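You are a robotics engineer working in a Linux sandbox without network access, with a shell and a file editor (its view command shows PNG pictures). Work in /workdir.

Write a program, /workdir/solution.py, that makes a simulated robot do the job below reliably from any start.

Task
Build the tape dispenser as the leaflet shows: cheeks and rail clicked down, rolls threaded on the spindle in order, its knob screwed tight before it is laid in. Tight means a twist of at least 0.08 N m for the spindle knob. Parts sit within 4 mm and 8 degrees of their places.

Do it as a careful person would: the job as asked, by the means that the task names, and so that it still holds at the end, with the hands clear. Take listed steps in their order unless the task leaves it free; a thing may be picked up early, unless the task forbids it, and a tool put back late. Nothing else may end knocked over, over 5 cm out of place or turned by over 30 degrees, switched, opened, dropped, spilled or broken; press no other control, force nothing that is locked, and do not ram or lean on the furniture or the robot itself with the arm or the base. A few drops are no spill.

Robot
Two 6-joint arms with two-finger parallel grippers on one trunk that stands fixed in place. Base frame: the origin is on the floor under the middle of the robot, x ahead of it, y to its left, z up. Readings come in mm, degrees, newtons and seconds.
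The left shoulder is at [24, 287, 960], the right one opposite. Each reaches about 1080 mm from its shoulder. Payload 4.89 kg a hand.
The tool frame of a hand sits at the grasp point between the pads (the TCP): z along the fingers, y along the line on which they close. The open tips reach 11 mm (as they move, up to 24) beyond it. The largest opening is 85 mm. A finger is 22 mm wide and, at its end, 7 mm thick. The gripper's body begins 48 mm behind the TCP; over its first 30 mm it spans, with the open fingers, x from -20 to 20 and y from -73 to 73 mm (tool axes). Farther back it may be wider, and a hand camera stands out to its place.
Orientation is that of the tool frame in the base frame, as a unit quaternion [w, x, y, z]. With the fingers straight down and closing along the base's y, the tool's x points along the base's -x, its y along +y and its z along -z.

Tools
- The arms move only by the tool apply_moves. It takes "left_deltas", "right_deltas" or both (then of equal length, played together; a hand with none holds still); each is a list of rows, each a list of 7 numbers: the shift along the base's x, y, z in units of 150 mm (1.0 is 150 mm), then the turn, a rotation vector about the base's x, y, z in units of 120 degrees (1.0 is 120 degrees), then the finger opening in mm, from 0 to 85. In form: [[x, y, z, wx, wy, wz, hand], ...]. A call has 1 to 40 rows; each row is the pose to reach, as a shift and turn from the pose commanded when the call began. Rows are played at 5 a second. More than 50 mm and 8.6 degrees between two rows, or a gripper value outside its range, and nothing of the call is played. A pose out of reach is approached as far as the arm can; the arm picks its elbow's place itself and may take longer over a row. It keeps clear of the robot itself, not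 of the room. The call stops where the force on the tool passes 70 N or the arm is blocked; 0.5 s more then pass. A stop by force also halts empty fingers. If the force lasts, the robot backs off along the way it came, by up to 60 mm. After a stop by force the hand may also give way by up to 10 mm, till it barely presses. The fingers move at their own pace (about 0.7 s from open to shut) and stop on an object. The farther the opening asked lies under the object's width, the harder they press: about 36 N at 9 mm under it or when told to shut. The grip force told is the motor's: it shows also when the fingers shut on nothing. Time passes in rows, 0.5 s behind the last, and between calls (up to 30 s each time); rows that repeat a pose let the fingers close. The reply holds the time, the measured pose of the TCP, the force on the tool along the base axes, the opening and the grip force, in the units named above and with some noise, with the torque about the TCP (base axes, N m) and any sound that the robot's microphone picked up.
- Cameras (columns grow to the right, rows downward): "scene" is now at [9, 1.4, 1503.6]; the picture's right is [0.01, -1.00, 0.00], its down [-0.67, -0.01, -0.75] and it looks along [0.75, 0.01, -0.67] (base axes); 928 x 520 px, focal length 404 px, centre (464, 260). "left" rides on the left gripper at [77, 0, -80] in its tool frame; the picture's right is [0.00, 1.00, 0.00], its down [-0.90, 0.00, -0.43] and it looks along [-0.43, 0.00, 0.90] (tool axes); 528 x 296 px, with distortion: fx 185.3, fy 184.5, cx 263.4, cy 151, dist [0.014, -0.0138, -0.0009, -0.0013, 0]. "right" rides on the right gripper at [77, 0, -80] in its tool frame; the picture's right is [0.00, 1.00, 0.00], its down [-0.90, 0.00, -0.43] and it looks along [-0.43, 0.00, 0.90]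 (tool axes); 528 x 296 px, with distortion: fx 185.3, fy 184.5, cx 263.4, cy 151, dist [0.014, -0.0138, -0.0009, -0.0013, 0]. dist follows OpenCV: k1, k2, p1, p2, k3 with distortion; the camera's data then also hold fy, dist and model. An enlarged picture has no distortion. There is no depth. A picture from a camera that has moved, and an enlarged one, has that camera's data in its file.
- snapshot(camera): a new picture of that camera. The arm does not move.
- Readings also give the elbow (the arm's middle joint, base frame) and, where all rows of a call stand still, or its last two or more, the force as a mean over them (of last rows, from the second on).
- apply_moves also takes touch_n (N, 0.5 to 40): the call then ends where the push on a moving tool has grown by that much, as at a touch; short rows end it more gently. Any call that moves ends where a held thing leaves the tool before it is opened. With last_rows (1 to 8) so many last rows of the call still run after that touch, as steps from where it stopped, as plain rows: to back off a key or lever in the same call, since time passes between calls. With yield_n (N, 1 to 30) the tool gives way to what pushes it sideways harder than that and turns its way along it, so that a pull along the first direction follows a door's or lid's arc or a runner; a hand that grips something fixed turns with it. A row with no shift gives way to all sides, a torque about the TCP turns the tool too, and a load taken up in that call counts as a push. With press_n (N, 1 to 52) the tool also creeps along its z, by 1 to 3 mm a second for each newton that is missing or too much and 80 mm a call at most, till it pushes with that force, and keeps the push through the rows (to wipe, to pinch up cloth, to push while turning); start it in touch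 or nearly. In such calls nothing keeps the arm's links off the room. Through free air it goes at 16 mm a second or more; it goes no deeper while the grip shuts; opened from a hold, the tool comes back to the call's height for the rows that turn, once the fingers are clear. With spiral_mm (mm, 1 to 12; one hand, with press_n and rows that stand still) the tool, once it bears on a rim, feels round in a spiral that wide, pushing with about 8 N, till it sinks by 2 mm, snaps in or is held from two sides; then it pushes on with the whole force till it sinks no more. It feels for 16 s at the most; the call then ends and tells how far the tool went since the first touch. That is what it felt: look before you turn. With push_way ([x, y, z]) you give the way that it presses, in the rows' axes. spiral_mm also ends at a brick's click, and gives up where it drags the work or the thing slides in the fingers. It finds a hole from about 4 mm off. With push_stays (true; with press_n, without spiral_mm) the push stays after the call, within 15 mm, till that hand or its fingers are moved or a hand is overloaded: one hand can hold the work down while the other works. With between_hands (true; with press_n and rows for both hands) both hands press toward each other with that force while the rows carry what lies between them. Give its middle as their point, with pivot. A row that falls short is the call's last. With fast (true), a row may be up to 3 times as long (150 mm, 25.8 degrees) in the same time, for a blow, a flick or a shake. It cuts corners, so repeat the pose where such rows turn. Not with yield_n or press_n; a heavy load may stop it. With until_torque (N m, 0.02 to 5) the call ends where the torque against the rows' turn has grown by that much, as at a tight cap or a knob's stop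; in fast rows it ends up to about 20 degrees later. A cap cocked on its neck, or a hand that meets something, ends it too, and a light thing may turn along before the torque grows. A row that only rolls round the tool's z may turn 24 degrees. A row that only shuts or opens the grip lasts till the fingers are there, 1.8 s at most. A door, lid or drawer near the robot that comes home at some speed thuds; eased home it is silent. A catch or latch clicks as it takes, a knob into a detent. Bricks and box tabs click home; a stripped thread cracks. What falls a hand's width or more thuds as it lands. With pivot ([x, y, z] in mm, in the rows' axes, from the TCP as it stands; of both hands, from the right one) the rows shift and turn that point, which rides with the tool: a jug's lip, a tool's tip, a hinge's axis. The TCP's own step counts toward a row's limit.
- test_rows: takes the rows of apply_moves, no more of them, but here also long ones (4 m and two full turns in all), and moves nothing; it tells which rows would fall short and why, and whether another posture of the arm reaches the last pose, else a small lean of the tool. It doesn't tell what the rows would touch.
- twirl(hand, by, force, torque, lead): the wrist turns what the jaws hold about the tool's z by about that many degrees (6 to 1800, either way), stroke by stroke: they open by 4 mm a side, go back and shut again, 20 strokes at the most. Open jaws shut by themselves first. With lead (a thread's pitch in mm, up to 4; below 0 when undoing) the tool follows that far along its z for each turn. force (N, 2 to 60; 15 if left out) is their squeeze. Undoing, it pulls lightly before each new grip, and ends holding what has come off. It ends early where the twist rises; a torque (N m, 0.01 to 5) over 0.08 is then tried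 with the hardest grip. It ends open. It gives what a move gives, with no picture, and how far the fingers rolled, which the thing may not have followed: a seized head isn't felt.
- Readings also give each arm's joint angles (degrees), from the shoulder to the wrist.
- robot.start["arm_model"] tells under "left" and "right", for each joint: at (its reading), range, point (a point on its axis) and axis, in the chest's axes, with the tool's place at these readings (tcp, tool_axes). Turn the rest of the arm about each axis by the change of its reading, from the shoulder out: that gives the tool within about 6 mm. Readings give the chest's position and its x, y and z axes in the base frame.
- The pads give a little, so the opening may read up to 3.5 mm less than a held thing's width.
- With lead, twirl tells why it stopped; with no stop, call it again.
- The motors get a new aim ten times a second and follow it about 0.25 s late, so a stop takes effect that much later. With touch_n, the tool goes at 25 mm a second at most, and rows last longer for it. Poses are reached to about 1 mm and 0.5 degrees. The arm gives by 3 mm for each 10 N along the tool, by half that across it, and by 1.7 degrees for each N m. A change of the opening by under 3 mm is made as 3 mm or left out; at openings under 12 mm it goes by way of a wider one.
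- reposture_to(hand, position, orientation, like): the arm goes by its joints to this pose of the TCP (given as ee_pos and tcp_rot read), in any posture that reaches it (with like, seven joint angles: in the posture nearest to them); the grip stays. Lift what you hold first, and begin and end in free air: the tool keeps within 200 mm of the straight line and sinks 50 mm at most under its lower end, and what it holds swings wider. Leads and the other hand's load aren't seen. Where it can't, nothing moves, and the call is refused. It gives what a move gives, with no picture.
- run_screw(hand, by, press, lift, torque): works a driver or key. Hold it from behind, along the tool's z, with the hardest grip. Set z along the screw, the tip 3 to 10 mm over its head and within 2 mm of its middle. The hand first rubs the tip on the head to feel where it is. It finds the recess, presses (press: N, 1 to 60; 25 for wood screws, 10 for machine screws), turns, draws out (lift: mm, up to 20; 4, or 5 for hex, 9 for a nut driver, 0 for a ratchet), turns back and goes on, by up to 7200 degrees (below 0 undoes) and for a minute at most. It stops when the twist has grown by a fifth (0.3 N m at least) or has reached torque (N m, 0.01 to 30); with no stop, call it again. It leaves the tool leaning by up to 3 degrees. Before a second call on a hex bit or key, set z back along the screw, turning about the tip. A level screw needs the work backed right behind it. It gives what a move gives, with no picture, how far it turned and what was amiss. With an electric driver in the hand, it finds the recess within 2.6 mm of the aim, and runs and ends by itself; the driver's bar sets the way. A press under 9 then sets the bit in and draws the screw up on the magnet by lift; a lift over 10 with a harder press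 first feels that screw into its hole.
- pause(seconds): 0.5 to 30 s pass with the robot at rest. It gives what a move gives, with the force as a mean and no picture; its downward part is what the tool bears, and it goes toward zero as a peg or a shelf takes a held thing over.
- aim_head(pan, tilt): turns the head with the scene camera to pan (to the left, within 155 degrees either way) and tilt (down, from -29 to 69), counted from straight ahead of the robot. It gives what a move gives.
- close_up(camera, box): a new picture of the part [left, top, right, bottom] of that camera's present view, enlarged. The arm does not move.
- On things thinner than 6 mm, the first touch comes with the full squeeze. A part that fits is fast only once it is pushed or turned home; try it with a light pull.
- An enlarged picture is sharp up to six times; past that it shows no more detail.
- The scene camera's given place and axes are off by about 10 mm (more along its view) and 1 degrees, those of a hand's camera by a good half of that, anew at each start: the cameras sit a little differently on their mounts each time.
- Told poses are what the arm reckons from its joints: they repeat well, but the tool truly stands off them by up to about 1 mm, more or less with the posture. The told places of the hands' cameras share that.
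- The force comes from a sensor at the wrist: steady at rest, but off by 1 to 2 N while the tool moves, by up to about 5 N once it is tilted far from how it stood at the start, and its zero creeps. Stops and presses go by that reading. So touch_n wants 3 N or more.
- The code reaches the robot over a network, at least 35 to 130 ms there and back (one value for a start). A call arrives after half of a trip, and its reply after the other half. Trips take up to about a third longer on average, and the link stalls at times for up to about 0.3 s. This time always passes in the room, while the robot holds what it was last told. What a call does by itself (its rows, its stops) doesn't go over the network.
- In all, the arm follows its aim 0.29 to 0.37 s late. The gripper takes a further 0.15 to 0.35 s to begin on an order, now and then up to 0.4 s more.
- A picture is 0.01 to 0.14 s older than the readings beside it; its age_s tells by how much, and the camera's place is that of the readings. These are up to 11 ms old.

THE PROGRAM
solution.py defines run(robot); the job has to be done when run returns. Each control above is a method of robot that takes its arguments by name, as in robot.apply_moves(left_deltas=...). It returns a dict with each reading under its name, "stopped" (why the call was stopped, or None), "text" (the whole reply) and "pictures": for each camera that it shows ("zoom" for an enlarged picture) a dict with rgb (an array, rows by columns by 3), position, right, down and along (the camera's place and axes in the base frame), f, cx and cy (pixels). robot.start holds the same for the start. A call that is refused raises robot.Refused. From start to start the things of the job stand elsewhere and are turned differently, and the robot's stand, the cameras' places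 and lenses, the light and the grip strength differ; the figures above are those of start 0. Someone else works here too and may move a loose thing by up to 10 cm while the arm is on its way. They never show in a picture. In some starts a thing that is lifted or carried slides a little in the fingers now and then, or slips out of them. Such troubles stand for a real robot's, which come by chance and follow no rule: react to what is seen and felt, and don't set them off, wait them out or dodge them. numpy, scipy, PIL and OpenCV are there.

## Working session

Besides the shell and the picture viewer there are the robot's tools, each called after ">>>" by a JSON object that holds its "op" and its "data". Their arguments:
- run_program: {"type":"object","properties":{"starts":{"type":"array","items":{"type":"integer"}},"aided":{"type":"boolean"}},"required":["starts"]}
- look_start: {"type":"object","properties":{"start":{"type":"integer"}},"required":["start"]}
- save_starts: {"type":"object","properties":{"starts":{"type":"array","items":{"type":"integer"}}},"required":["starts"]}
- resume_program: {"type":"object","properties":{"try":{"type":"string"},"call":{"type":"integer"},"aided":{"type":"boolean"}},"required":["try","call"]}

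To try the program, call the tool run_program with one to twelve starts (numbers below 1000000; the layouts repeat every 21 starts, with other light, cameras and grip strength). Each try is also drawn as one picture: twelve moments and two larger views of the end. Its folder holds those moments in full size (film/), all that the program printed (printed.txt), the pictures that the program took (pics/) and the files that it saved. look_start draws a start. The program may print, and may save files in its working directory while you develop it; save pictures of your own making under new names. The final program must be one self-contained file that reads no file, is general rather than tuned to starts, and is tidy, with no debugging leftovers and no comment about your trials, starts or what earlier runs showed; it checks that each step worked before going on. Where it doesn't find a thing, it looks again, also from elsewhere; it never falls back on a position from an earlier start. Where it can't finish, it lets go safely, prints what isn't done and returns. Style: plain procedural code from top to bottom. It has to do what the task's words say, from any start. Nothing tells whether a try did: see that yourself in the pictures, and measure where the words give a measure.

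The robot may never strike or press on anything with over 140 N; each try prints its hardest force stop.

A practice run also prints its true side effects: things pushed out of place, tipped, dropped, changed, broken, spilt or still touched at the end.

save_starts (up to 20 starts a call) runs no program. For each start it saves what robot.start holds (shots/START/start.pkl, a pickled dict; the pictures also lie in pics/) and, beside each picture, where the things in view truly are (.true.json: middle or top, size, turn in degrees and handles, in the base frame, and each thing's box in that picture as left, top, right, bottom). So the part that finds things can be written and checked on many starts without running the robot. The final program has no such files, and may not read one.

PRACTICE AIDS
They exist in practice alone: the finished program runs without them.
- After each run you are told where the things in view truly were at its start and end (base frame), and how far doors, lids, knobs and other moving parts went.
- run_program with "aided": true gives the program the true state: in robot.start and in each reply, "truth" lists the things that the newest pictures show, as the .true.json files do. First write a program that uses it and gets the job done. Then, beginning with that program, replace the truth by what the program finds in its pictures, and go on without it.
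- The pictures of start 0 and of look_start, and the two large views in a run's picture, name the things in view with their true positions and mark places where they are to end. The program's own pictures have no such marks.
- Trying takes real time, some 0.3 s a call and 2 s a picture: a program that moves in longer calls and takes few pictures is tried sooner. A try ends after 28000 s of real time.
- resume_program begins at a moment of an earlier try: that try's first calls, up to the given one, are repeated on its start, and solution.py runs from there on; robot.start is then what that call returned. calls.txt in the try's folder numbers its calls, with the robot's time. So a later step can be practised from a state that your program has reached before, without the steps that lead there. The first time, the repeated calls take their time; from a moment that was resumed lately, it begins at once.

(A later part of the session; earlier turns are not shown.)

```bash
cd /workdir && cat src/30_arm.py src/40_motion.py
```

```text
# ---------------------------------------------------------------- the arms and what they could hit

SHOULDER = np.array([60.0, 420.0, 960.0])
MIRROR = {"left": np.eye(4), "right": np.diag([1.0, -1.0, 1.0, 1.0])}
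JOINT_LOW = np.array([-165, -90, 14, -60, 22, -170])
JOINT_HIGH = np.array([165, 107, 158, 267, 158, 170])
PARKED = np.array([-8.0, -22.0, 112.0, 90.0, 90.0, -8.0])
HAND_CAMERA = shift(77, 0, -80) @ turn(Y, -25.5) @ turn(Z, 90)
WORKING_WIDTH = 760.0
UPWARD = 0.25
CLUTTER_CORNER = np.array([-400.0, -700.0, 0.0])
CLUTTER_CELL = 8.0


def arm_at(hand, joints):
    """For rows of six joint angles: the tool's poses, and the middles and radii of balls that fill the links."""
    pan, lift, bend, pitch, yaw, roll = np.radians(np.atleast_2d(joints)).T[..., None]
    out = np.cos(pan) * X - np.sin(pan) * Y
    side = np.sin(pan) * X + np.cos(pan) * Y
    shoulder = SHOULDER - 138 * side
    elbow = shoulder + 425 * (np.sin(lift) * out + np.cos(lift) * Z)
    wrist = elbow + 131 * side + 392 * (np.sin(lift + bend) * out + np.cos(lift + bend) * Z)
    link = np.cos(lift + bend - pitch) * out - np.sin(lift + bend - pitch) * Z
    z = np.sin(yaw) * np.cross(side, link) - np.cos(yaw) * side
    x = np.sin(roll) * np.cross(z, link) - np.cos(roll) * link
    bent, flange = wrist - 127 * side, wrist - 127 * side + 100 * link
    tools = np.tile(np.eye(4), (len(z), 1, 1))
    tools[:, :3] = np.stack([x, np.cross(z, x), z, flange + 242 * z], -1)
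    limbs = [(shoulder, elbow, 6, 75), (elbow + 131 * side, wrist, 8, 54), (wrist + 22 * side, wrist, 2, 68),
             (wrist - 40 * side, bent, 3, 54), (bent - 22 * link, flange, 3, 54), (flange - 22 * z, flange + 40 * z, 2, 54)]
    middles = np.concatenate([np.linspace(start, end, count, axis=1) for start, end, count, _ in limbs], 1)
    radii = np.concatenate([np.full(count, radius) for _, _, count, radius in limbs])
    return MIRROR[hand] @ tools @ MIRROR[hand], middles @ MIRROR[hand][:3, :3], radii


def joints_for(hand, tools):
    """Joint angles for tool poses, elbow up and wrist unflipped; not-a-number where out of reach."""
    tools = MIRROR[hand] @ np.reshape(tools, (-1, 4, 4)) @ MIRROR[hand]
    x, z = tools[:, :3, 0], tools[:, :3, 2]
    flange = tools[:, :3, 3] - 242 * z - SHOULDER
    with np.errstate(invalid="ignore"):
        pan = -np.arctan2(flange[:, 1], flange[:, 0]) - np.arcsin(134 / np.hypot(flange[:, 0], flange[:, 1]))
        out = np.outer(np.cos(pan), X) - np.outer(np.sin(pan), Y)
        side = np.cross(Z, out)
        link = unit(np.cross(z, side))
        wrist = flange - 100 * link
        ahead, height = (wrist * out).sum(1), wrist[:, 2]
        bend = np.arccos((ahead ** 2 + height ** 2 - 425 ** 2 - 392 ** 2) / (2 * 425 * 392))
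        lift = np.arctan2(ahead, height) - np.arctan2(392 * np.sin(bend), 425 + 392 * np.cos(bend))
        pitch = (lift + bend + np.arctan2(link[:, 2], (link * out).sum(1)) + 1.35) % (2 * np.pi) - 1.35
        yaw = np.arccos(-(z * side).sum(1))
        roll = np.arctan2((x * np.cross(z, link)).sum(1), -(x * link).sum(1))
    return np.degrees(np.column_stack([pan, lift, bend, pitch, yaw, roll]))


def joint_room(joints):
    """How far the nearest joint is from its limit; below zero where a pose is out of reach."""
    return np.nan_to_num(np.minimum(joints - JOINT_LOW, JOINT_HIGH - joints).min(-1), nan=-99.0)


def tip_reach(opening):
    """How far the fingertips stand beyond the tool's grasp point."""
    return np.sqrt(57 ** 2 - (opening / 2 - 5.5) ** 2) - 32.4


@lru_cache(None)
def gripper_balls(opening):
    """Rows of x, y, z and radius in the tool's frame; the first 30 fill the pads."""
    tip, half = tip_reach(opening), opening / 2
    swing = np.radians(46 * (1 - opening / 85) - 7)
    knuckle = (30.6 + 31.7 * np.cos(swing), -83.5 + 31.7 * np.sin(swing))
    chain = [(30.6, -83.5), knuckle, (half + 25.7, tip - 51), (half + 9, tip - 30)]
    outer = np.vstack([np.linspace(start, end, 4)[:3] for start, end in zip(chain, chain[1:])])
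    inner = np.linspace((17, -70), (half + 9, tip - 45), 3)
    pads = [(x, half + 3.5, tip - back, 3.5) for x in (-7.5, 0, 7.5) for back in (3.5, 10, 17, 24, 31)]
    rest = [(x, half + 6.8, tip - back, 6.8) for x in (-5, 5) for back in (13, 22, 31)]
    rest += [(x, y, z, 9.5) for x in (-6, 6) for y, z in outer] + [(x, y, z, 9.5) for x in (-11, 11) for y, z in inner]
    rest += [(0, 15, -69, 21)]
    body = [(*point, 21) for point in ring(22, -94, 18)] + [(0, 0, z, 45) for z in (-115, -145, -175)]
    body += [(-42, 0, -92, 19), (-42, 0, -110, 19), (55, 0, -100, 21), (78, 0, -97, 24)]
    pads, rest = np.array(pads), np.array(rest)
    return np.vstack([pads, pads * [1, -1, 1, 1], rest, rest * [1, -1, 1, 1], body])


def robot_balls(hand, tools, opening, load=None):
    """Middles and radii of balls that fill an arm, its gripper and its load, for each tool pose."""
    balls = gripper_balls(round(opening))
    if load:
        points = place(load.grip, skin(kind_of(load.name), 9.0)[0])
        balls = np.vstack([balls, np.column_stack([points, np.zeros(len(points))])])
    _, links, radii = arm_at(hand, np.nan_to_num(joints_for(hand, tools)))
    middles = np.concatenate([place(np.reshape(tools, (-1, 4, 4)), balls[:, :3]), links], 1)
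    return middles, np.concatenate([balls[:, 3], radii])


def robot_now(job, hand):
    middles, radii = robot_balls(hand, job.tool[hand], job.opening[hand], job.load[hand])
    return middles[0], radii


def room_at(job, points, skip=()):
    """Distance from points to the nearest thing on the table, the table itself or the wall."""
    room = np.full(len(points), 200.0)
    spare = {"leaflet": -6 if job.cramped else 6, "wall": 30, "table": job.headroom}
    for name, pose in job.things.items():
        kind = kind_of(name)
        if name in skip:
            continue
        near = slice(None)
        if kind not in ("table", "wall", "leaflet"):
            near = np.abs(points - pose[:3, 3]).max(1) < 260
        room[near] = np.minimum(room[near], distance_to(kind, pose, points[near]) - spare.get(kind, 0))
    if job.clutter is not None:
        cells = (place(inverse(job.things["table"]), points) - CLUTTER_CORNER) / CLUTTER_CELL
        room = np.minimum(room, ndimage.map_coordinates(job.clutter, cells.T, order=1, cval=200.0))
    return room


def clearance(job, hand, tools, opening, load=None, skip=(), alone=False):
    """For each tool pose, how far the arm and its load keep from all else; below zero if it can't be taken."""
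    tools = np.reshape(tools, (-1, 4, 4))
    clear = np.full(len(tools), -99.0)
    reached = np.flatnonzero(joint_room(joints_for(hand, tools)) > 0)
    others, other_radii = robot_now(job, OTHER[hand])
    for batch in np.array_split(reached, len(reached) // 100 + 1) if len(reached) else []:
        middles, radii = robot_balls(hand, tools[batch], opening, load)
        points = middles.reshape(-1, 3)
        room = np.minimum(room_at(job, points, skip), WORKING_WIDTH - np.abs(points[:, 1]))
        trunk = np.hypot(np.maximum(points[:, 0] - 60, 0), np.maximum(np.abs(points[:, 1]) - 60, 0)) - 90
        room = np.where(trunk < 100, np.minimum(room, trunk), room)
        if not alone:
            near = np.flatnonzero((cdist(points, others[::8]).min(1) < 260))
            room[near] = np.minimum(room[near], (cdist(points[near], others) - other_radii).min(1))
        clear[batch] = (room.reshape(len(batch), -1) - radii - job.girth * (radii > 50)).min(1)
    return clear


# ---------------------------------------------------------------- moving

def note(job, reply):
    """Keeps a reply's readings, and counts the clicks that are heard."""
    job.reply = reply
    job.clicks += any(sound in str(reply.get("heard")) for sound in ("snap", "click"))
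    for hand in HANDS:
        w, x, y, z = reply[hand + "_tcp_rot"]
        job.tool[hand] = shift(*reply[hand + "_ee_pos"])
        job.tool[hand][:3, :3] = Rotation.from_quat([x, y, z, w]).as_matrix()
        job.opening[hand] = float(np.clip(reply[hand + "_finger_gap"], 0, 85))
    return reply


def send(job, hand, tools, **options):
    """Plays tool poses as the rows of one call."""
    moves, spins = step_between(job.tool[hand], np.reshape(tools, (-1, 4, 4)))
    rows = np.column_stack([moves / 150, spins / 120, np.full(len(moves), job.asked[hand])])
    return note(job, job.robot.apply_moves(**{hand + "_deltas": rows.tolist()}, **options))


def paced(path, pace):
    """Poses along a path, at most `pace` mm from each other, closer together at both ends."""
    distances, angles = apart(path[:-1], path[1:])
    spent = np.append(0, np.cumsum(np.maximum(distances / pace, angles / min(7.5, pace / 3)) + 1e-6))
    ramp = min(2.0, spent[-1] / 2)
    times = np.linspace(0, spent[-1] + 2 * ramp, int(spent[-1] + 2 * ramp) + 2)[1:]
    eased = np.interp(times, [0, ramp, 2 * ramp, times[-1] - 2 * ramp + 1e-9, times[-1] - ramp, times[-1]],
                      [0, ramp / 4, ramp, spent[-1] - ramp, spent[-1] - ramp / 4, spent[-1]])
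    poses = []
    for position in np.interp(eased, spent, np.arange(len(path))):
        index = min(int(position), len(path) - 2)
        move, spin = step_between(path[index], path[index + 1])
        pose = turn(spin, position - index) @ path[index]
        pose[:3, 3] = path[index, :3, 3] + (position - index) * move
        poses.append(pose)
    return np.array(poses)


def follow(job, hand, path, pace=40.0, **options):
    """Moves along a path and checks that the tool got there. If the arm was held up, it keeps farther off next time."""
    poses = paced(path, pace)
    for batch in np.array_split(poses, len(poses) // 39 + 1):
        stopped = send(job, hand, [*batch, batch[-1]], **options)["stopped"]
        if stopped:
            job.girth += 8 * ("blocked" in stopped)
            raise Setback(f"the {hand} arm was stopped: {stopped}")
    distance, angle = apart(job.tool[hand], path[-1])
    if distance > 6 or angle > 4:
        job.girth += 8
        raise Setback(f"the {hand} arm fell short by {distance:.0f} mm and {angle:.0f} degrees")


def glide(job, hand, goal, pace=15.0):
    follow(job, hand, straight(job.tool[hand], goal), pace)


def set_fingers(job, hand, opening):
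    job.asked[hand] = float(np.clip(opening, 0, 85))
    return send(job, hand, [job.tool[hand]] * 2)


def arc(hand, start, end, height):
    """A way that turns the wrist as its joints would, while the tool rises to a height and goes straight across."""
    first, last = joints_for(hand, np.array([start, end]))
    length = np.linalg.norm(end[:3, 3] - start[:3, 3])
    shares = np.linspace(0, 1, int(max(length / 14, np.abs(last - first).max() / 3)) + 2)[:, None]
    across = arm_at(hand, first + shares * (last - first))[0]
    if height is not None:
        across[:, :3, 3] = start[:3, 3] + shares * (end[:3, 3] - start[:3, 3])
        across[:, 2, 3] = np.maximum(across[:, 2, 3], height)
    return np.concatenate([straight(start, across[0], 10), across[1:-1], straight(across[-1], end, 10)])


def passable(job, hand, path, margin, rise=0.15):
    """Whether a path keeps a margin from everything; near its ends it may keep as little as they do."""
    joints = joints_for(hand, path)
    if joint_room(joints).min() < -3 or np.abs(np.diff(joints, axis=0)).max() > 20:
        return False
    clear = clearance(job, hand, path, job.opening[hand], job.load[hand])
    gone = np.append(0, np.cumsum(apart(path[:-1], path[1:])[0]))
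    wanted = np.minimum(clear[0] + rise * gone, clear[-1] + rise * (gone[-1] - gone)) - 1.5
    return bool(np.all(clear >= np.minimum(wanted, margin)))


def find_way(job, hand, goal):
    """A free path for the tool. A load is carried as low as it can be."""
    start, heights = job.tool[hand], [TABLE_HEIGHT + rise for rise in (0, 60, 90, 120, 160, 200, 250, 320)]
    ways = heights + [None] if job.load[hand] else [None] + heights
    direct = [arc(hand, start, goal, height) for height in ways]
    for path in direct:
        if passable(job, hand, path, 14):
            return path
    chance = np.random.default_rng(0)
    halfway = joints_for(hand, np.array([start, goal])).mean(0)
    stops = arm_at(hand, halfway + chance.normal(0, [14, 14, 18, 30, 25, 50], (400, 6)))[0]
    stops = stops[(stops[:, 2, 2] < UPWARD) & (clearance(job, hand, stops, job.opening[hand], job.load[hand]) > 25)]
    detours = apart(start, stops)[0] + apart(goal, stops)[0]
    for stop in stops[np.argsort(detours)][:80:2]:
        for height in (None, TABLE_HEIGHT + 120):
            path = np.concatenate([arc(hand, start, stop, height), arc(hand, stop, goal, height)])
            if passable(job, hand, path, 10):
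                return path
    for path in direct:
        if passable(job, hand, path, 6, 0.03):
            return path
    raise Setback(f"no free way for the {hand} arm")


def travel(job, hand, goal):
    follow(job, hand, find_way(job, hand, goal), 30.0 if job.load[hand] else 45.0)


def park(job, hand):
    """Takes an arm out of the head camera's way, swung outward where there is room for that."""
    goal, wide = arm_at(hand, [PARKED, PARKED + [-28, 8, -6, 2, 0, -28]])[0]
    if clearance(job, hand, wide, 85)[0] > 95:
        goal = wide
    if apart(job.tool[hand], goal)[0] > 10:
        travel(job, hand, goal)
```

```bash
cd /workdir && cat src/50_vision.py src/55_search.py
```

```text
# ---------------------------------------------------------------- pictures

PICTURE_SIZE = {"scene": (928, 520), "left": (528, 296), "right": (528, 296)}
FLAT = np.eye(6)[:, [0, 1, 5]]
RISING = np.eye(6)[:, [2]]
FREE = np.eye(6)


def told_pose(picture):
    told = shift(*picture["position"])
    told[:3, :3] = Rotation.from_matrix(np.column_stack([picture[axis] for axis in ("right", "down", "along")])).as_matrix()
    return told


def whole_view(job, camera):
    """What a camera would see now: its pose and lens, and the robot and its loads in front of it."""
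    lens = job.lenses[camera]
    arms = [robot_balls(hand, job.tool[hand], job.opening[hand]) for hand in HANDS]
    return SimpleNamespace(camera=camera, told=told_pose(lens) if camera == "scene" else job.tool[camera] @ HAND_CAMERA,
                           f=lens["f"], centre=np.array([lens["cx"], lens["cy"]]), size=np.array(PICTURE_SIZE[camera]),
                           balls=np.vstack([np.column_stack([middles[0], radii]) for middles, radii in arms]),
                           loads={load.name: job.tool[hand] @ load.grip for hand, load in job.load.items() if load})


def as_view(job, camera, picture):
    view = whole_view(job, camera)
    view.told, view.f, view.centre = told_pose(picture), picture["f"], np.array([picture["cx"], picture["cy"]])
    view.rgb, view.maps = np.asarray(picture["rgb"], np.float32), {}
    view.size = np.array(view.rgb.shape[1::-1])
    return view


def eye_of(job, view):
    return view.told @ job.mounts[view.camera]


def project(view, eye, points):
    """Pixels and depths of points."""
    local = (points - eye[:3, 3]) @ eye[:3, :3]
    depth = np.maximum(local[..., 2], 1.0)
    return view.centre + view.f * local[..., :2] / depth[..., None], depth


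def in_picture(view, pixels, border=2):
    return np.all((pixels > border) & (pixels < view.size - 1 - border), -1)


def sample(image, pixels):
    """An image's values at rows of pixels."""
    pixels = np.asarray(pixels, np.float32)
    return cv2.remap(image, pixels[..., 0], pixels[..., 1], cv2.INTER_LINEAR, borderMode=cv2.BORDER_REPLICATE)


def close_up(job, camera, points):
    """An enlarged picture that holds these points."""
    whole = whole_view(job, camera)
    size = whole.size
    pixels = np.clip(project(whole, eye_of(job, whole), points)[0], 0, size)
    half = size / 2 * np.clip((np.ptp(pixels, axis=0) / size).max(), 1 / 6, 0.98)
    middle = np.clip((pixels.min(0) + pixels.max(0)) / 2, half + 1, size - half - 1)
    reply = job.robot.close_up(camera=camera, box=np.append(middle - half, middle + half).tolist())
    return as_view(job, camera, reply["pictures"]["zoom"])


def picture_of(job, camera, kind, pose, margin):
    points = place(pose, skin(kind, 9.0)[0])
    return close_up(job, camera, np.vstack([points + margin * way for way in (X, -X, Y, -Y)]))


# ---------------------------------------------------------------- fitting a shape to the edges in a picture

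def edges_of(kind, pose, eye, spacing):
    """Points on a thing's edges and round outlines, with their directions, in the thing's frame."""
    points, ways = [], []
    for solid in SHAPES[kind]:
        sides = list(zip(solid.outline, np.roll(solid.outline, -1, 0)))
        if solid.round:
            x, y, _ = place(inverse(pose @ solid.frame), eye[:3, 3])
            rings = [ring(radius, height, spacing) for radius, height in solid.outline if radius > 0]
            pieces = [(circle, unit(np.cross(Z, circle))) for circle in rings]
            lines = []
            for ((radius, low), (upper, high)), sign in product(sides, (-1, 1)):
                if 0 < radius == upper < np.hypot(x, y) and low < high:
                    angle = np.arctan2(y, x) + sign * np.arccos(radius / np.hypot(x, y))
                    lines.append([(radius * np.cos(angle), radius * np.sin(angle), z) for z in (low, high)])
        else:
            heights, pieces = (solid.low[2], solid.high[2]), []
            lines = [((*start, z), (*end, z)) for start, end in sides for z in heights]
            lines += [[(*corner, z) for z in heights] for corner in solid.outline]
        for start, end in lines:
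            line = along_line(start, end, spacing)
            pieces.append((line, np.tile(unit(np.subtract(end, start)), (len(line), 1))))
        points += [place(solid.frame, piece) for piece, _ in pieces]
        ways += [way @ solid.frame[:3, :3].T for _, way in pieces]
    return np.vstack(points), np.vstack(ways)


def hidden_by(kind, pose, eye, points):
    """Which points a thing hides from the camera."""
    rays, hidden = unit(eye[:3, 3] - points), np.zeros(len(points), bool)
    for index, solid in enumerate(SHAPES[kind]):
        frame = inverse(pose @ solid.frame)
        starts, ways = place(frame, points), rays @ frame[:3, :3].T + 1e-9
        bounds = np.sort([(solid.low - starts) / ways, (solid.high - starts) / ways], 0)
        enter, leave = np.maximum(bounds[0].max(1), 0.0), bounds[1].min(1)
        crossing = np.flatnonzero((leave > enter + 0.5) & ~hidden)
        if not len(crossing):
            continue
        lengths = np.linspace(enter[crossing], leave[crossing], 26, axis=1)[:, 1:-1, None]
        inner = (starts[crossing, None] + lengths * ways[crossing, None]).reshape(-1, 3)
        flat = np.column_stack([np.hypot(*inner[:, :2].T), inner[:, 2]]) if solid.round else inner[:, :2]
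        hidden[crossing] = (outline_distance(solid.outline, flat, solid.round) < -0.03).reshape(-1, 24).any(1)
    return hidden


def behind_robot(view, eye, points):
    balls = view.balls[np.linalg.norm(view.balls[:, :3] - eye[:3, 3], axis=1) > view.balls[:, 3] + 12]
    rays, towards = points - eye[:3, 3], balls[:, :3] - eye[:3, 3]
    lengths = np.linalg.norm(rays, axis=1, keepdims=True)
    ahead = (rays / lengths) @ towards.T
    return np.any(((towards ** 2).sum(1) - ahead ** 2 < balls[:, 3] ** 2) & (ahead > 0) & (ahead < lengths), 1)


def in_sight(job, view, name, pose, points):
    """Which points of a thing show in a picture: not hidden by itself, by another thing or by the robot."""
    eye = eye_of(job, view)
    seen = in_picture(view, project(view, eye, points)[0]) & ~behind_robot(view, eye, points)
    for other, at in {**job.things, **view.loads, name: pose}.items():
        if kind_of(other) not in ("table", "wall"):
            seen[seen] = ~hidden_by(kind_of(other), at, eye, points[seen])
    return seen


def smoothed(view, blur):
    key = ("smooth", round(blur, 1))
    if key not in view.maps:
        view.maps[key] = cv2.GaussianBlur(np.log(view.rgb + 40), (0, 0), key[1])
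    return view.maps[key]


def edges_across(job, view, name, pose, reach):
    """For each model edge point in sight: the picture's edges on a line across it, up to `reach` mm either way."""
    kind, eye = kind_of(name), eye_of(job, view)
    local, ways = edges_of(kind, pose, eye, max(2.0, np.ptp(bounds_of(kind), axis=0).max() / 70))
    seen = in_sight(job, view, name, pose, place(pose, local))
    local, ways = local[seen], ways[seen] @ pose[:3, :3].T
    if len(local) < 12:
        return None
    points = place(pose, local)
    pixels, depth = project(view, eye, points)
    along = unit(project(view, eye, points + 0.1 * ways)[0] - pixels)
    normals, scale = along[:, ::-1] * [1, -1], view.f / depth
    pitch = max(0.5, reach * np.median(scale) / 24)
    offsets = pitch * np.arange(-26, 27)
    image = smoothed(view, max(0.7, pitch, 0.12 * np.median(scale)))
    lines = pixels[:, None] + offsets[:, None] * normals[:, None]
    half = np.maximum(0.7 * scale, 1.5)[:, None, None] * along[:, None]
    colours = np.mean([sample(image, lines + share * half) for share in (-1, -0.5, 0, 0.5, 1)], 0)
    slope = np.linalg.norm(colours[:, 2:] - colours[:, :-2], axis=2)
    before, here, after = slope[:, :-2], slope[:, 1:-1], slope[:, 2:]
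    fine = (before - after) / np.minimum(before - 2 * here + after, -1e-9) / 2
    usual = max(0.5 * np.median(slope.max(1)), 0.02)
    strength = np.where((here > before) & (here >= after), here ** 2 / (here ** 2 + usual ** 2), 0)
    return SimpleNamespace(view=view, local=local, pixels=pixels, normals=normals, scale=scale, strength=strength,
                           pitch=pitch, offsets=offsets[2:-2] + pitch * np.clip(fine, -0.5, 0.5))


def match(found, moved, width):
    """The offset of the picture's edge that lies nearest to each moved model point, and the trust in it."""
    width = np.maximum(width * found.scale, 0.9)[:, None]
    weights = found.strength * np.exp(-0.5 * ((found.offsets - moved[:, None]) / width) ** 2)
    sharp = weights ** 2 + 1e-12
    return (sharp * found.offsets).sum(1) / sharp.sum(1), weights.max(1)


def likeliest_change(sightings, reach):
    """Of many small changes of a thing's pose, the one that brings most of its edges onto edges of the pictures."""
    rates = np.vstack([found.rates / found.scale[:, None] for found in sightings])
    trials = np.random.default_rng(0).uniform(-1, 1, (200 * rates.shape[1] ** 2, rates.shape[1]))
    trials[0] = 0
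    changes = trials * np.minimum(0.55 * reach / np.sqrt(np.mean(rates ** 2, 0) + 1e-9), 2.5 * reach)
    scores = -0.015 * len(rates) * (trials ** 2).sum(1)
    for found in sightings:
        steps = np.arange(-27, 28)
        trusts = np.array([match(found, np.full(len(found.rates), step * found.pitch), reach / 6)[1] for step in steps])
        moved = np.clip(np.round(changes @ found.rates.T / found.pitch), -27, 27).astype(int) + 27
        scores += trusts[moved, np.arange(len(found.rates))].sum(1)
    return changes[scores.argmax()]


def fit(job, views, name, pose, reach, freedom=FLAT):
    """Moves a thing's model onto the pictures' edges. The columns of `freedom` are the shifts and turns
    about its middle, along the base axes, that it may make. Also tells what share of its edges were found."""
    for reach in np.maximum([reach, reach / 2.5, reach / 6], 1.5):
        middle = place(pose, middle_of(kind_of(name)))
        sightings = [found for found in (edges_across(job, view, name, pose, reach) for view in views) if found]
        if not sightings:
            return SimpleNamespace(pose=pose, support=0.0, sightings=[])
        for found in sightings:
            eye, points = eye_of(job, found.view), place(pose, found.local)
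            moves = [place(nudge(0.01 * way), points - middle) + middle for way in freedom.T]
            found.rates = np.column_stack([100 * ((project(found.view, eye, move)[0] - found.pixels)
                                                  * found.normals).sum(1) for move in moves])
        change = likeliest_change(sightings, reach)
        for width in np.geomspace(reach / 4, max(reach / 8, 0.3), 5):
            normal, pull = np.eye(len(change)) * 0.5 / reach ** 2, np.zeros(len(change))
            for found in sightings:
                found.aim, found.trust = match(found, found.rates @ change, width)
                weighted = found.rates.T * found.trust / (found.scale ** 2 + 4)
                normal, pull = normal + weighted @ found.rates, pull + weighted @ found.aim
            change = np.linalg.solve(normal, pull)
        pose = shift(*middle) @ nudge(freedom @ change) @ shift(*-middle) @ pose
    support = np.concatenate([match(found, found.rates @ change, 0.4 * reach)[1] for found in sightings]).mean()
    return SimpleNamespace(pose=pose, support=support, sightings=sightings)


# ---------------------------------------------------------------- searching a picture for a thing

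# hue, its spread and the least saturation
WOOD = (36, 11, 0.22)
ANY_COLOUR = (0, 180, 0.15)
TINTS = {"base": (17, 8, 0.3), "roll pink": (340, 22, 0.1), "roll orange": (26, 9, 0.25), "roll yellow": (49, 9, 0.2),
         "roll green": (112, 24, 0.15), "roll teal": (174, 20, 0.15), "roll purple": (282, 22, 0.15)}


def blocked_by_robot(job, view):
    if "robot" not in view.maps:
        mask = np.zeros(view.rgb.shape[:2], np.uint8)
        pixels, depths = project(view, eye_of(job, view), view.balls[:, :3])
        for pixel, depth, radius in zip(pixels, depths, view.balls[:, 3]):
            if depth > radius + 25:
                cv2.circle(mask, np.round(pixel).astype(int).tolist(), int(radius * view.f / depth + 1), 1, -1)
        view.maps["robot"] = mask > 0
    return view.maps["robot"]


def edge_field(job, view, blur):
    """Per pixel, how surely an edge runs close by, as a vector at twice the angle of the edge's normal."""
    key = ("edges", round(blur))
    if key not in view.maps:
        blur = max(key[1], 1)
        fine = max(0.7, blur / 3)
        dy, dx = np.gradient(smoothed(view, fine), axis=(0, 1))
        tensor = np.dstack([(dx * dx - dy * dy).sum(2), (2 * dx * dy).sum(2), (dx * dx + dy * dy).sum(2)])
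        tensor[blocked_by_robot(job, view)] = 0
        tensor = cv2.GaussianBlur(tensor, (0, 0), blur)
        view.maps[key] = tensor[..., :2] / (tensor[..., 2:] + 0.006 / (fine * blur))
    return view.maps[key]


def on_table(job, view, height=0.0):
    """Per pixel, where its ray meets the level of the table, in the table's frame."""
    eye = inverse(job.things["table"]) @ eye_of(job, view)
    rows, columns = np.indices(view.rgb.shape[:2], np.float32)
    rays = np.dstack([(columns - view.centre[0]) / view.f, (rows - view.centre[1]) / view.f, np.ones_like(rows)])
    rays = rays @ eye[:3, :3].T
    return eye[:3, 3] + rays * ((height - eye[2, 3]) / np.minimum(rays[..., 2:], -1e-3))


def inset_of(points):
    """For points in the table's frame: how far they are within its edges."""
    return (bounds_of("table")[1, :2] - np.abs(points[..., :2])).min(-1)


def colours(job, view):
    """Hue, saturation and brightness, with the bare table taken as white."""
    if "colours" not in view.maps:
        rgb = cv2.GaussianBlur(view.rgb, (0, 0), 1.0) + 4
        white = np.full(3, np.percentile(rgb, 90))
        if "table" in job.things:
            top = rgb[(inset_of(on_table(job, view)) > 20) & ~blocked_by_robot(job, view)][::7]
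            if len(top) > 500:
                greyness = top.min(1) / top.max(1)
                white = np.median(top[greyness >= np.percentile(greyness, 60)], 0)
        view.maps["colours"] = cv2.split(cv2.cvtColor((rgb / white).astype(np.float32), cv2.COLOR_RGB2HSV))
    return view.maps["colours"]


def ramp(values, none, full):
    return np.clip((values - none) / (full - none), 0, 1)


def hue_gap(hue, other):
    return np.abs((hue - other + 180) % 360 - 180)


def likeness(job, view, name):
    """Per pixel, how well its colour suits a thing, from 0 to 1."""
    if name not in view.maps:
        hue, saturation, brightness = colours(job, view)
        if kind_of(name) in ("desk", "table", "leaflet"):
            like = ramp(saturation, 0.4, 0.1) * ramp(brightness, 0.1, 0.25)
        elif name == "knob":
            like = ramp(brightness, 0.65, 0.3) * ramp(saturation, 0.5, 0.35)
        else:
            middle, spread, least = TINTS.get(name, WOOD)
            like = ramp(hue_gap(hue, middle), 2 * spread, spread) * ramp(saturation, least / 2.5, least)
        view.maps[name] = np.where(blocked_by_robot(job, view), 0.3, like).astype(np.float32)
    return view.maps[name]


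def probes(kind, pose, eye):
    """Where to test a picture for a thing: points on its visible edges with their directions, points that
    show its colour, and points just beside its outline."""
    size = np.ptp(bounds_of(kind), axis=0).max()
    local, ways = edges_of(kind, pose, eye, max(6.0, size / 22))
    edges, ways = place(pose, local), ways @ pose[:3, :3].T
    seen = ~hidden_by(kind, pose, eye, edges)
    edges, ways = edges[seen], ways[seen]
    points, coloured = skin(kind, max(7.0, size // 12))
    inner = place(pose, np.random.default_rng(0).permutation(points[coloured])[:120])
    aside = max(5.0, size / 25) * unit(np.cross(ways, edges - eye[:3, 3]))
    outer = np.vstack([edges + aside, edges - aside])
    outer = outer[~hidden_by(kind, pose, eye, outer + size * unit(outer - eye[:3, 3]))]
    return edges, ways, inner[~hidden_by(kind, pose, eye, inner)], outer


def sample_moved(image, view, eye, points, moves):
    """An image's values at some points, with a row for each move of them all; zero beyond the picture."""
    lens = eye[:3, :3] @ np.array([[view.f, 0, 0], [0, view.f, 0], [*view.centre, 1]])
    x, y, z = np.float32(moves @ lens).T[:, :, None] + np.float32((points - eye[:3, 3]) @ lens).T[:, None]
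    z = np.maximum(z, 1)
    return cv2.remap(image, x / z, y / z, cv2.INTER_LINEAR)


def rate_poses(job, view, name, rests, spots, grain):
    """Rates each resting pose at each spot by the edges and colours that the picture shows there."""
    kind, eye = kind_of(name), eye_of(job, view)
    distance = np.median(project(view, eye, spots)[1])
    field, like = edge_field(job, view, 0.6 * grain * view.f / distance), likeness(job, view, name)
    ratings = np.zeros((len(spots), len(rests)))
    span = max(150, distance / 3, np.ptp(bounds_of(kind), axis=0).max())
    groups = np.unique((spots - spots.min(0)) // span, axis=0, return_inverse=True)[1].ravel()
    for group in range(groups.max() + 1):
        centre = spots[groups == group].mean(0)
        moves = spots[groups == group] - centre
        for index, rest in enumerate(rests):
            edges, ways, inner, outer = probes(kind, shift(*centre) @ rest, eye)
            if min(len(edges), len(inner), len(outer)) == 0:
                continue
            dx, dy = unit(project(view, eye, edges + ways)[0] - project(view, eye, edges)[0]).T
            wanted = np.column_stack([dy * dy - dx * dx, -2 * dx * dy]).ravel() / len(edges)
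            agreement = np.einsum("ij,j", sample_moved(field, view, eye, edges, moves).reshape(len(moves), -1),
                                  np.float32(wanted))
            inner, outer = [sample_moved(like, view, eye, points, moves).mean(1) for points in (inner, outer)]
            ratings[groups == group, index] = agreement + 0.7 * (inner - outer)
    return ratings


def colour_merit(job, view, name, pose):
    """How much more a thing's place shows its colour than the picture around it does; middling if it is hidden.
    Glare on the thing counts little. The spindle is known by the rolls that are on it."""
    eye, tallies = eye_of(job, view), np.array([[0.7, 2.0], [0.0, 2.0]])
    rolls = {roll: pose @ job.seats[roll][1] for roll in ROLLS if name == "spindle" and roll not in job.loose}
    for piece, at in (rolls or {name: pose}).items():
        for tally, points, glare in zip(tallies, probes(kind_of(piece), at, eye)[2:], (0.8, 0.0)):
            pixels = project(view, eye, points[in_sight(job, view, name, pose, points)])[0][None]
            if pixels.size:
                weights = 1 - glare * ramp(sample(view.rgb, pixels).min(2), 205, 230)
                tally += np.sum(weights * sample(likeness(job, view, piece), pixels)), weights.sum()
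    inner, outer = tallies[:, 0] / tallies[:, 1]
    return max(inner - 0.7 * outer, 0.0)


def appraise(job, view, name, pose, reach, freedom=FLAT):
    found = fit(job, [view], name, pose, reach, freedom)
    found.merit = found.support * colour_merit(job, view, name, found.pose)
    return found


def search(job, view, name, rests, spots, grain, count, freedom=FLAT):
    """Fits a thing at the few best rated places; the best fit comes first."""
    finds = []
    ratings = rate_poses(job, view, name, rests, spots, grain) if len(spots) else np.zeros((1, 1))
    while len(finds) < count and ratings.max() > 0.25:
        spot, rest = np.unravel_index(ratings.argmax(), ratings.shape)
        finds.append(appraise(job, view, name, shift(*spots[spot]) @ rests[rest], 1.5 * grain, freedom))
        alike = apart(np.array(rests), rests[rest])[1] < 25
        ratings[np.ix_(np.linalg.norm(spots - spots[spot], axis=1) < 5 * grain, alike)] = 0
    return sorted(finds, key=lambda found: -found.merit)


def grid(xs, ys, step, height=0.0):
    xs, ys = np.meshgrid(np.arange(xs[0], xs[1] + 1, step), np.arange(ys[0], ys[1] + 1, step))
    return np.column_stack([xs.ravel(), ys.ravel(), np.full(xs.size, height)])


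def settled(kind, way):
    """A thing turned a given way, resting on a level surface with its middle over the origin."""
    return shift(*-place(way, middle_of(kind))[:2], -lowest_of(kind, way)) @ way


def resting_poses(kind, toppled):
    """The poses in which a thing can rest: as it is handed out, or all others."""
    step = int(np.clip(800 / np.ptp(bounds_of(kind), axis=0).max(), 5, 15))
    return [turn(Z, yaw) @ settled(kind, way) for way, span in (RESTS[kind][1:] if toppled else RESTS[kind][:1])
            for yaw in range(0, span, step)]


def askew_poses(kind):
    """Poses all round, for a thing that has come to rest on or against another one."""
    turns = Rotation.random(300 if SHAPES[kind][0].round else 1500, 0).as_rotvec(degrees=True)
    return [settled(kind, way) for way in map(turn, turns) if kind != "roll" or way[2, 2] > 0]


def covered(job, view, margin, but=()):
    """The pixels that known things cover, each grown by a margin; some solids may be left out."""
    eye, mask = eye_of(job, view), np.zeros(view.rgb.shape[:2], np.uint8)
    for name, pose in job.things.items():
        for solid in SHAPES[kind_of(name)] if name not in ("table", "wall") else []:
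            corners = place(pose @ solid.frame, list(product(*zip(solid.low - margin, solid.high + margin))))
            pixels, depths = project(view, eye, corners)
            if depths.min() > 20 and not any(solid is other for other in but):
                cv2.fillConvexPoly(mask, cv2.convexHull(np.round(pixels).astype(np.int32)), 1)
    return mask > 0


def colour_at(job, view, like, spots, rise):
    """How much of a colour shows round each spot, at some height; none for spots off the picture or the table."""
    pixels, depths = project(view, eye_of(job, view), spots + rise * Z)
    window = int(44 * view.f / np.median(depths)) | 1
    valid = in_picture(view, pixels) & (inset_of(place(inverse(job.things["table"]), spots)) > -35)
    return sample(cv2.blur(like, (window, window)), pixels[:, None])[:, 0] * valid


def likely_spots(job, view, name, spots, rise):
    """The spots that are not taken by another thing, and where a thing's colour shows."""
    spots = spots[colour_at(job, view, likeness(job, view, name), spots, rise) > 0.1]
    for other, pose in job.things.items():
        if other not in (name, "table", "wall"):
            spots = spots[distance_to(kind_of(other), pose, spots + 8 * Z) > 5]
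    return spots


def stray_spots(job, view, name, spots):
    """The spots with the most of a thing's colour that no known thing accounts for."""
    like = likeness(job, view, name) * ~covered(job, view, 0, SHAPES["base"][:2]) * ~blocked_by_robot(job, view)
    amount = colour_at(job, view, like, spots, 15)
    return spots[np.argsort(-amount)[:min(np.sum(amount > 0.08), 250)]]
```

```bash
cd /workdir && cat build.py; cat exp/dump.py; python -m pyflakes --version 2>&1 | head -1
```

```text
import sys,glob,ast
txt='\n\n\n'.join(open(f).read().strip('\n') for f in sorted(glob.glob('/workdir/src/*.py')))+'\n'
open('/workdir/dev/core.py','w').write(txt+'\n\ndef trace(*a): print(*a)\ndef keep(*a): pass\ndef say(*a): pass\ndef checkpoint(*a): pass\n')
if len(sys.argv)==1:
    lines=txt.split('\n'); drop=set()
    for n in ast.walk(ast.parse(txt)):
        if isinstance(n,ast.Expr) and isinstance(n.value,ast.Call) and getattr(n.value.func,'id','') in ('trace','keep','say','checkpoint'):
            drop|=set(range(n.lineno-1,n.end_lineno))
    txt='\n'.join(l for i,l in enumerate(lines) if i not in drop); ast.parse(txt)
for f in sys.argv[1:]:
    txt+='\n\n'+open(f).read()
open('/workdir/solution.py','w').write(txt)
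print(len(txt.splitlines()),'lines')
import pickle, time, copy, sys

CALLS = [0]
OUT = []


class Counting:
    def __init__(self, robot): self._r = robot
    def __getattr__(self, k):
        v = getattr(self._r, k)
        if k in ('start', 'Refused'): return v
        def call(*a, **kw):
            CALLS[0] += 1
            return v(*a, **kw)
        return call


def trace(*a):
    with open('trace.txt', 'a') as f: print(CALLS[0], *a, file=f)


def dump(job, name='job.pkl'):
    j = SimpleNamespace(**{k: v for k, v in vars(job).items() if k not in ('robot', 'reply', 'overview', 'searched')})
    j.lenses = {c: {k: v for k, v in l.items() if k != 'rgb'} for c, l in job.lenses.items()}
    j.shapes = dict(SHAPES); j.tints = dict(TINTS); j.calls = CALLS[0]
    pickle.dump(j, open(name, 'wb'))


def checkpoint(job, title):
    if isinstance(title, Exception):
        import traceback
        frames = traceback.extract_tb(title.__traceback__)
        trace('Setback', title, '<', ' '.join(f.name for f in frames[1:]))
        if not isinstance(title, Setback): trace('BUG', traceback.format_exc()); print('BUG', repr(title))
        tb = title.__traceback__
        while tb.tb_next: tb = tb.tb_next
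        job.extra = {k: v for k, v in tb.tb_frame.f_locals.items() if isinstance(v, (str, np.ndarray)) and np.size(v) < 100}
        dump(job, f's{CALLS[0]}.pkl'); del job.extra
        return
    trace('=====', title, 'robot time', job.reply['time_s'], 'cpu', round(time.process_time()))
    dump(job, 'end.pkl' if title == 'end' else f'c{CALLS[0]}.pkl')


def undump(robot, run, name='job.pkl'):
    j = pickle.load(open(f'/workdir/runs/{run}/{name}', 'rb'))
    for k in ('debug', 'views', 'before', 'extra', 'log', 'overview'): vars(j).pop(k, None)
    SHAPES.update(vars(j).pop('shapes', {})); TINTS.update(vars(j).pop('tints', {})); vars(j).setdefault('loose', list(PARTS))
    CALLS[0] = vars(j).pop('calls', 0)
    for k, v in dict(seats={}, last_seen={}, searched=[], headroom=0.0, setbacks=0, cramped=False, clicks=0, girth=0.0, knob_turns=0.0, chance=np.random.default_rng(0)).items(): vars(j).setdefault(k, v)
    j.robot = robot
    note(j, robot.start if 'left_ee_pos' in robot.start else robot.pause(seconds=0.5))
    return j


def keep(job, name, view, before, after, more=()):
    for v in more:
        CALLS[0] -= 1; keep(job, name, v, before, after); CALLS[0] += 1
    im = cv2.resize(view.rgb.astype(np.uint8)[:, :, ::-1].copy(), None, fx=1, fy=1)
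    kind, eye = kind_of(name), eye_of(job, view)
    for pose, col in ((before, (0, 0, 255)), (after, (0, 255, 0))):
        P = place(pose, edges_of(kind, pose, eye, max(2.5, np.ptp(bounds_of(kind), axis=0).max() / 60))[0])
        for u in project(view, eye, P[in_sight(job, view, name, pose, P)])[0]:
            cv2.circle(im, (int(round(u[0] * 8)), int(round(u[1] * 8))), 6, col, -1, cv2.LINE_AA, 3)
    cv2.putText(im, f'{CALLS[0]} {name}', (4, 24), 0, 0.8, (255, 255, 0), 2)
    cv2.imwrite(f'fit_{CALLS[0]:04d}.jpg', im)
    v = SimpleNamespace(**dict(vars(view), maps={}, rgb=view.rgb.astype(np.uint8)))
    job.extra = dict(view=v, name=name, before=before, after=after, by=sys._getframe(1).f_code.co_name)
    clutter, job.clutter = job.clutter, None
    dump(job, f'v{CALLS[0]:04d}.pkl'); del job.extra; job.clutter = clutter


def say(job, hand, ref, tag=''):
    r = job.reply; d = step_between(ref, job.tool[hand])
    extra = [l for l in r['text'].split('\n') if not l.startswith(('left_', 'right_', 'chest', 'head', 'time_s', 'right joints allow', 'left joints allow'))]
    trace(tag, 'F', r[hand + '_contact_force'], 'T', r[hand + '_ft_torque'], 'gap', r[hand + '_finger_gap'], ' '.join(extra)[:300])


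whole_run = run


def run(robot):
    whole_run(Counting(robot))
python3.13: No module named pyflakes
```

```bash
cd /workdir && cat > tmp/lint.py <<'E'
import ast,sys,re
src=open('/workdir/solution.py').read(); tree=ast.parse(src)
for i,l in enumerate(src.split('\n'),1):
    if len(l)>120: print('long',i,len(l),l.strip()[:150])
loads={}
for n in ast.walk(tree):
    if isinstance(n,ast.Name) and isinstance(n.ctx,ast.Load): loads[n.id]=loads.get(n.id,0)+1
for n in tree.body:
    names=[]
    if isinstance(n,(ast.Import,ast.ImportFrom)): names=[a.asname or a.name for a in n.names]
    elif isinstance(n,(ast.FunctionDef,ast.ClassDef)): names=[n.name]
    elif isinstance(n,ast.Assign): names=[m.id for t in n.targets for m in ast.walk(t) if isinstance(m,ast.Name) and isinstance(m.ctx,ast.Store)]
    for k in names:
        if k not in loads and k!='run': print('unused global',k)
top={n.name for n in tree.body if isinstance(n,ast.FunctionDef)}
for f in ast.walk(tree):
    if isinstance(f,ast.FunctionDef):
        st={m.id for m in ast.walk(f) if isinstance(m,ast.Name) and isinstance(m.ctx,ast.Store)}|{a.arg for a in f.args.args}
        ld={m.id for m in ast.walk(f) if isinstance(m,ast.Name) and isinstance(m.ctx,ast.Load)}
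        for k in st-ld-{'_'}: print('unused in',f.name,k)
        for k in st&top: print('shadows in',f.name,k)
E
python build.py && python tmp/lint.py
```

```text
2325 lines
long 288 124 (wrist - 40 * side, bent, 3, 54), (bent - 22 * link, flange, 3, 54), (flange - 22 * z, flange + 40 * z, 2, 54)]
long 528 124 told[:3, :3] = Rotation.from_matrix(np.column_stack([picture[axis] for axis in ("right", "down", "along")])).as_matrix()
long 1012 122 """How far a find can be believed, from 0 to 1: not if it is off the table, all but hidden, or a base without pegs."""
long 1226 126 close += [(name, edges) for edges in fit(job, [view], name, found.pose, 4, rising).sightings] if found else []
long 1231 121 """How much of the side that a thing turns to the camera is not hidden; with a focus, what is near it counts most."""
long 1248 122 over = [appraise(job, view, name, raised(job.things[host] @ seat, rise), 7, RISING) for rise in range(0, 111, 10)]
long 1262 122 room, rise = room_at(others, place(pose, skin(kind, 9.0)[0]), ("table", "wall")), lowest_of(kind, pose) - TABLE_HEIGHT
long 1278 124 views = [view, go_and_look(job, points_round(middle, 60 + np.ptp(bounds_of(kind_of(name)), axis=0).max() / 2), novelty)]
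long 1704 123 worth = (np.minimum(room, 70) / 70 + np.minimum(inset_of(local), 140) / 200 - np.maximum(stretch.max(1) - 760, 0) / 300
long 1790 121 plans.append(SimpleNamespace(hand=hand, tips=tips[ratings.argmax()], move=shift(*move), worth=worth))
long 1804 125 follow(job, hand, straight(job.tool[hand], plan.move @ job.tool[hand]), 5, press_n=max(free + 6, 1), push_way=[0, 0, -1])
long 1814 123 plan = arrange(job, [name], lambda job: plan_moving(job, name, helps) or plan_drawing_out(job, name), (*waiting, name))
long 1832 122 gaps = {other: min(distance_to(kind_of(name), job.things[name], centre_of(job, other)[None])[0] for name in names)
long 1837 121 move_aside(job, others[count - 1], lambda job: planner(without(job, others[:count - 1])), (*waiting, *names))
long 1875 122 worth = sight - np.linalg.norm(offsets, axis=1) / 500 - 2 * (room < min(room[0] - 1, 10)) + waver(job, len(poses)) / 2
long 1935 122 return [pinch(point, -Z, sign * Y, 14, tilt, 9) for point, sign, tilt in product(points, (1, -1), range(-45, 46, 15))]
long 1972 121 """How easily the hands could do what is left to do on the base, were no loose parts about; below zero not at all."""
long 1974 127 full = supposing(bare, things={f"{kind} {index}": base @ seat for kind in SEATS for index, seat in enumerate(SEATS[kind])})
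long 1985 121 """A grasp by which the base can be drawn to a pose: a pair of pegs in line with its middle, or a part that is on."""
long 1996 127 grasps += [pinch(seat[:3, 3] + 2.5 * Z, -Z, seat[:3, 0], width, tilt, 0, -10 * np.sign(tilt) * (abs(tilt) > 1))
long 2126 127 return any(plan and plan.worth > 0.3 - 0.15 * job.setbacks for plan in (plan_holding(cleared, hand) for hand in HANDS))
long 2176 126 reply = note(job, job.robot.twirl(hand=hand, by=float(np.clip(degrees, -1440, 1440)), lead=float(sign), torque=TIGHT))
long 2185 123 """One hand presses the rolls on the spindle's flange, so that it can't turn, while the other screws the knob tight."""
long 2307 127 seats={}, last_seen={}, setbacks=0, headroom=0.0, girth=0.0, cramped=False, clicks=0, knob_turns=0.0,
unused global linear_sum_assignment
shadows in paced ramp
unused in hidden_by index
shadows in edges_across colours
unused in colour_merit tally
unused in map_clutter brightness
shadows in find_again best
```

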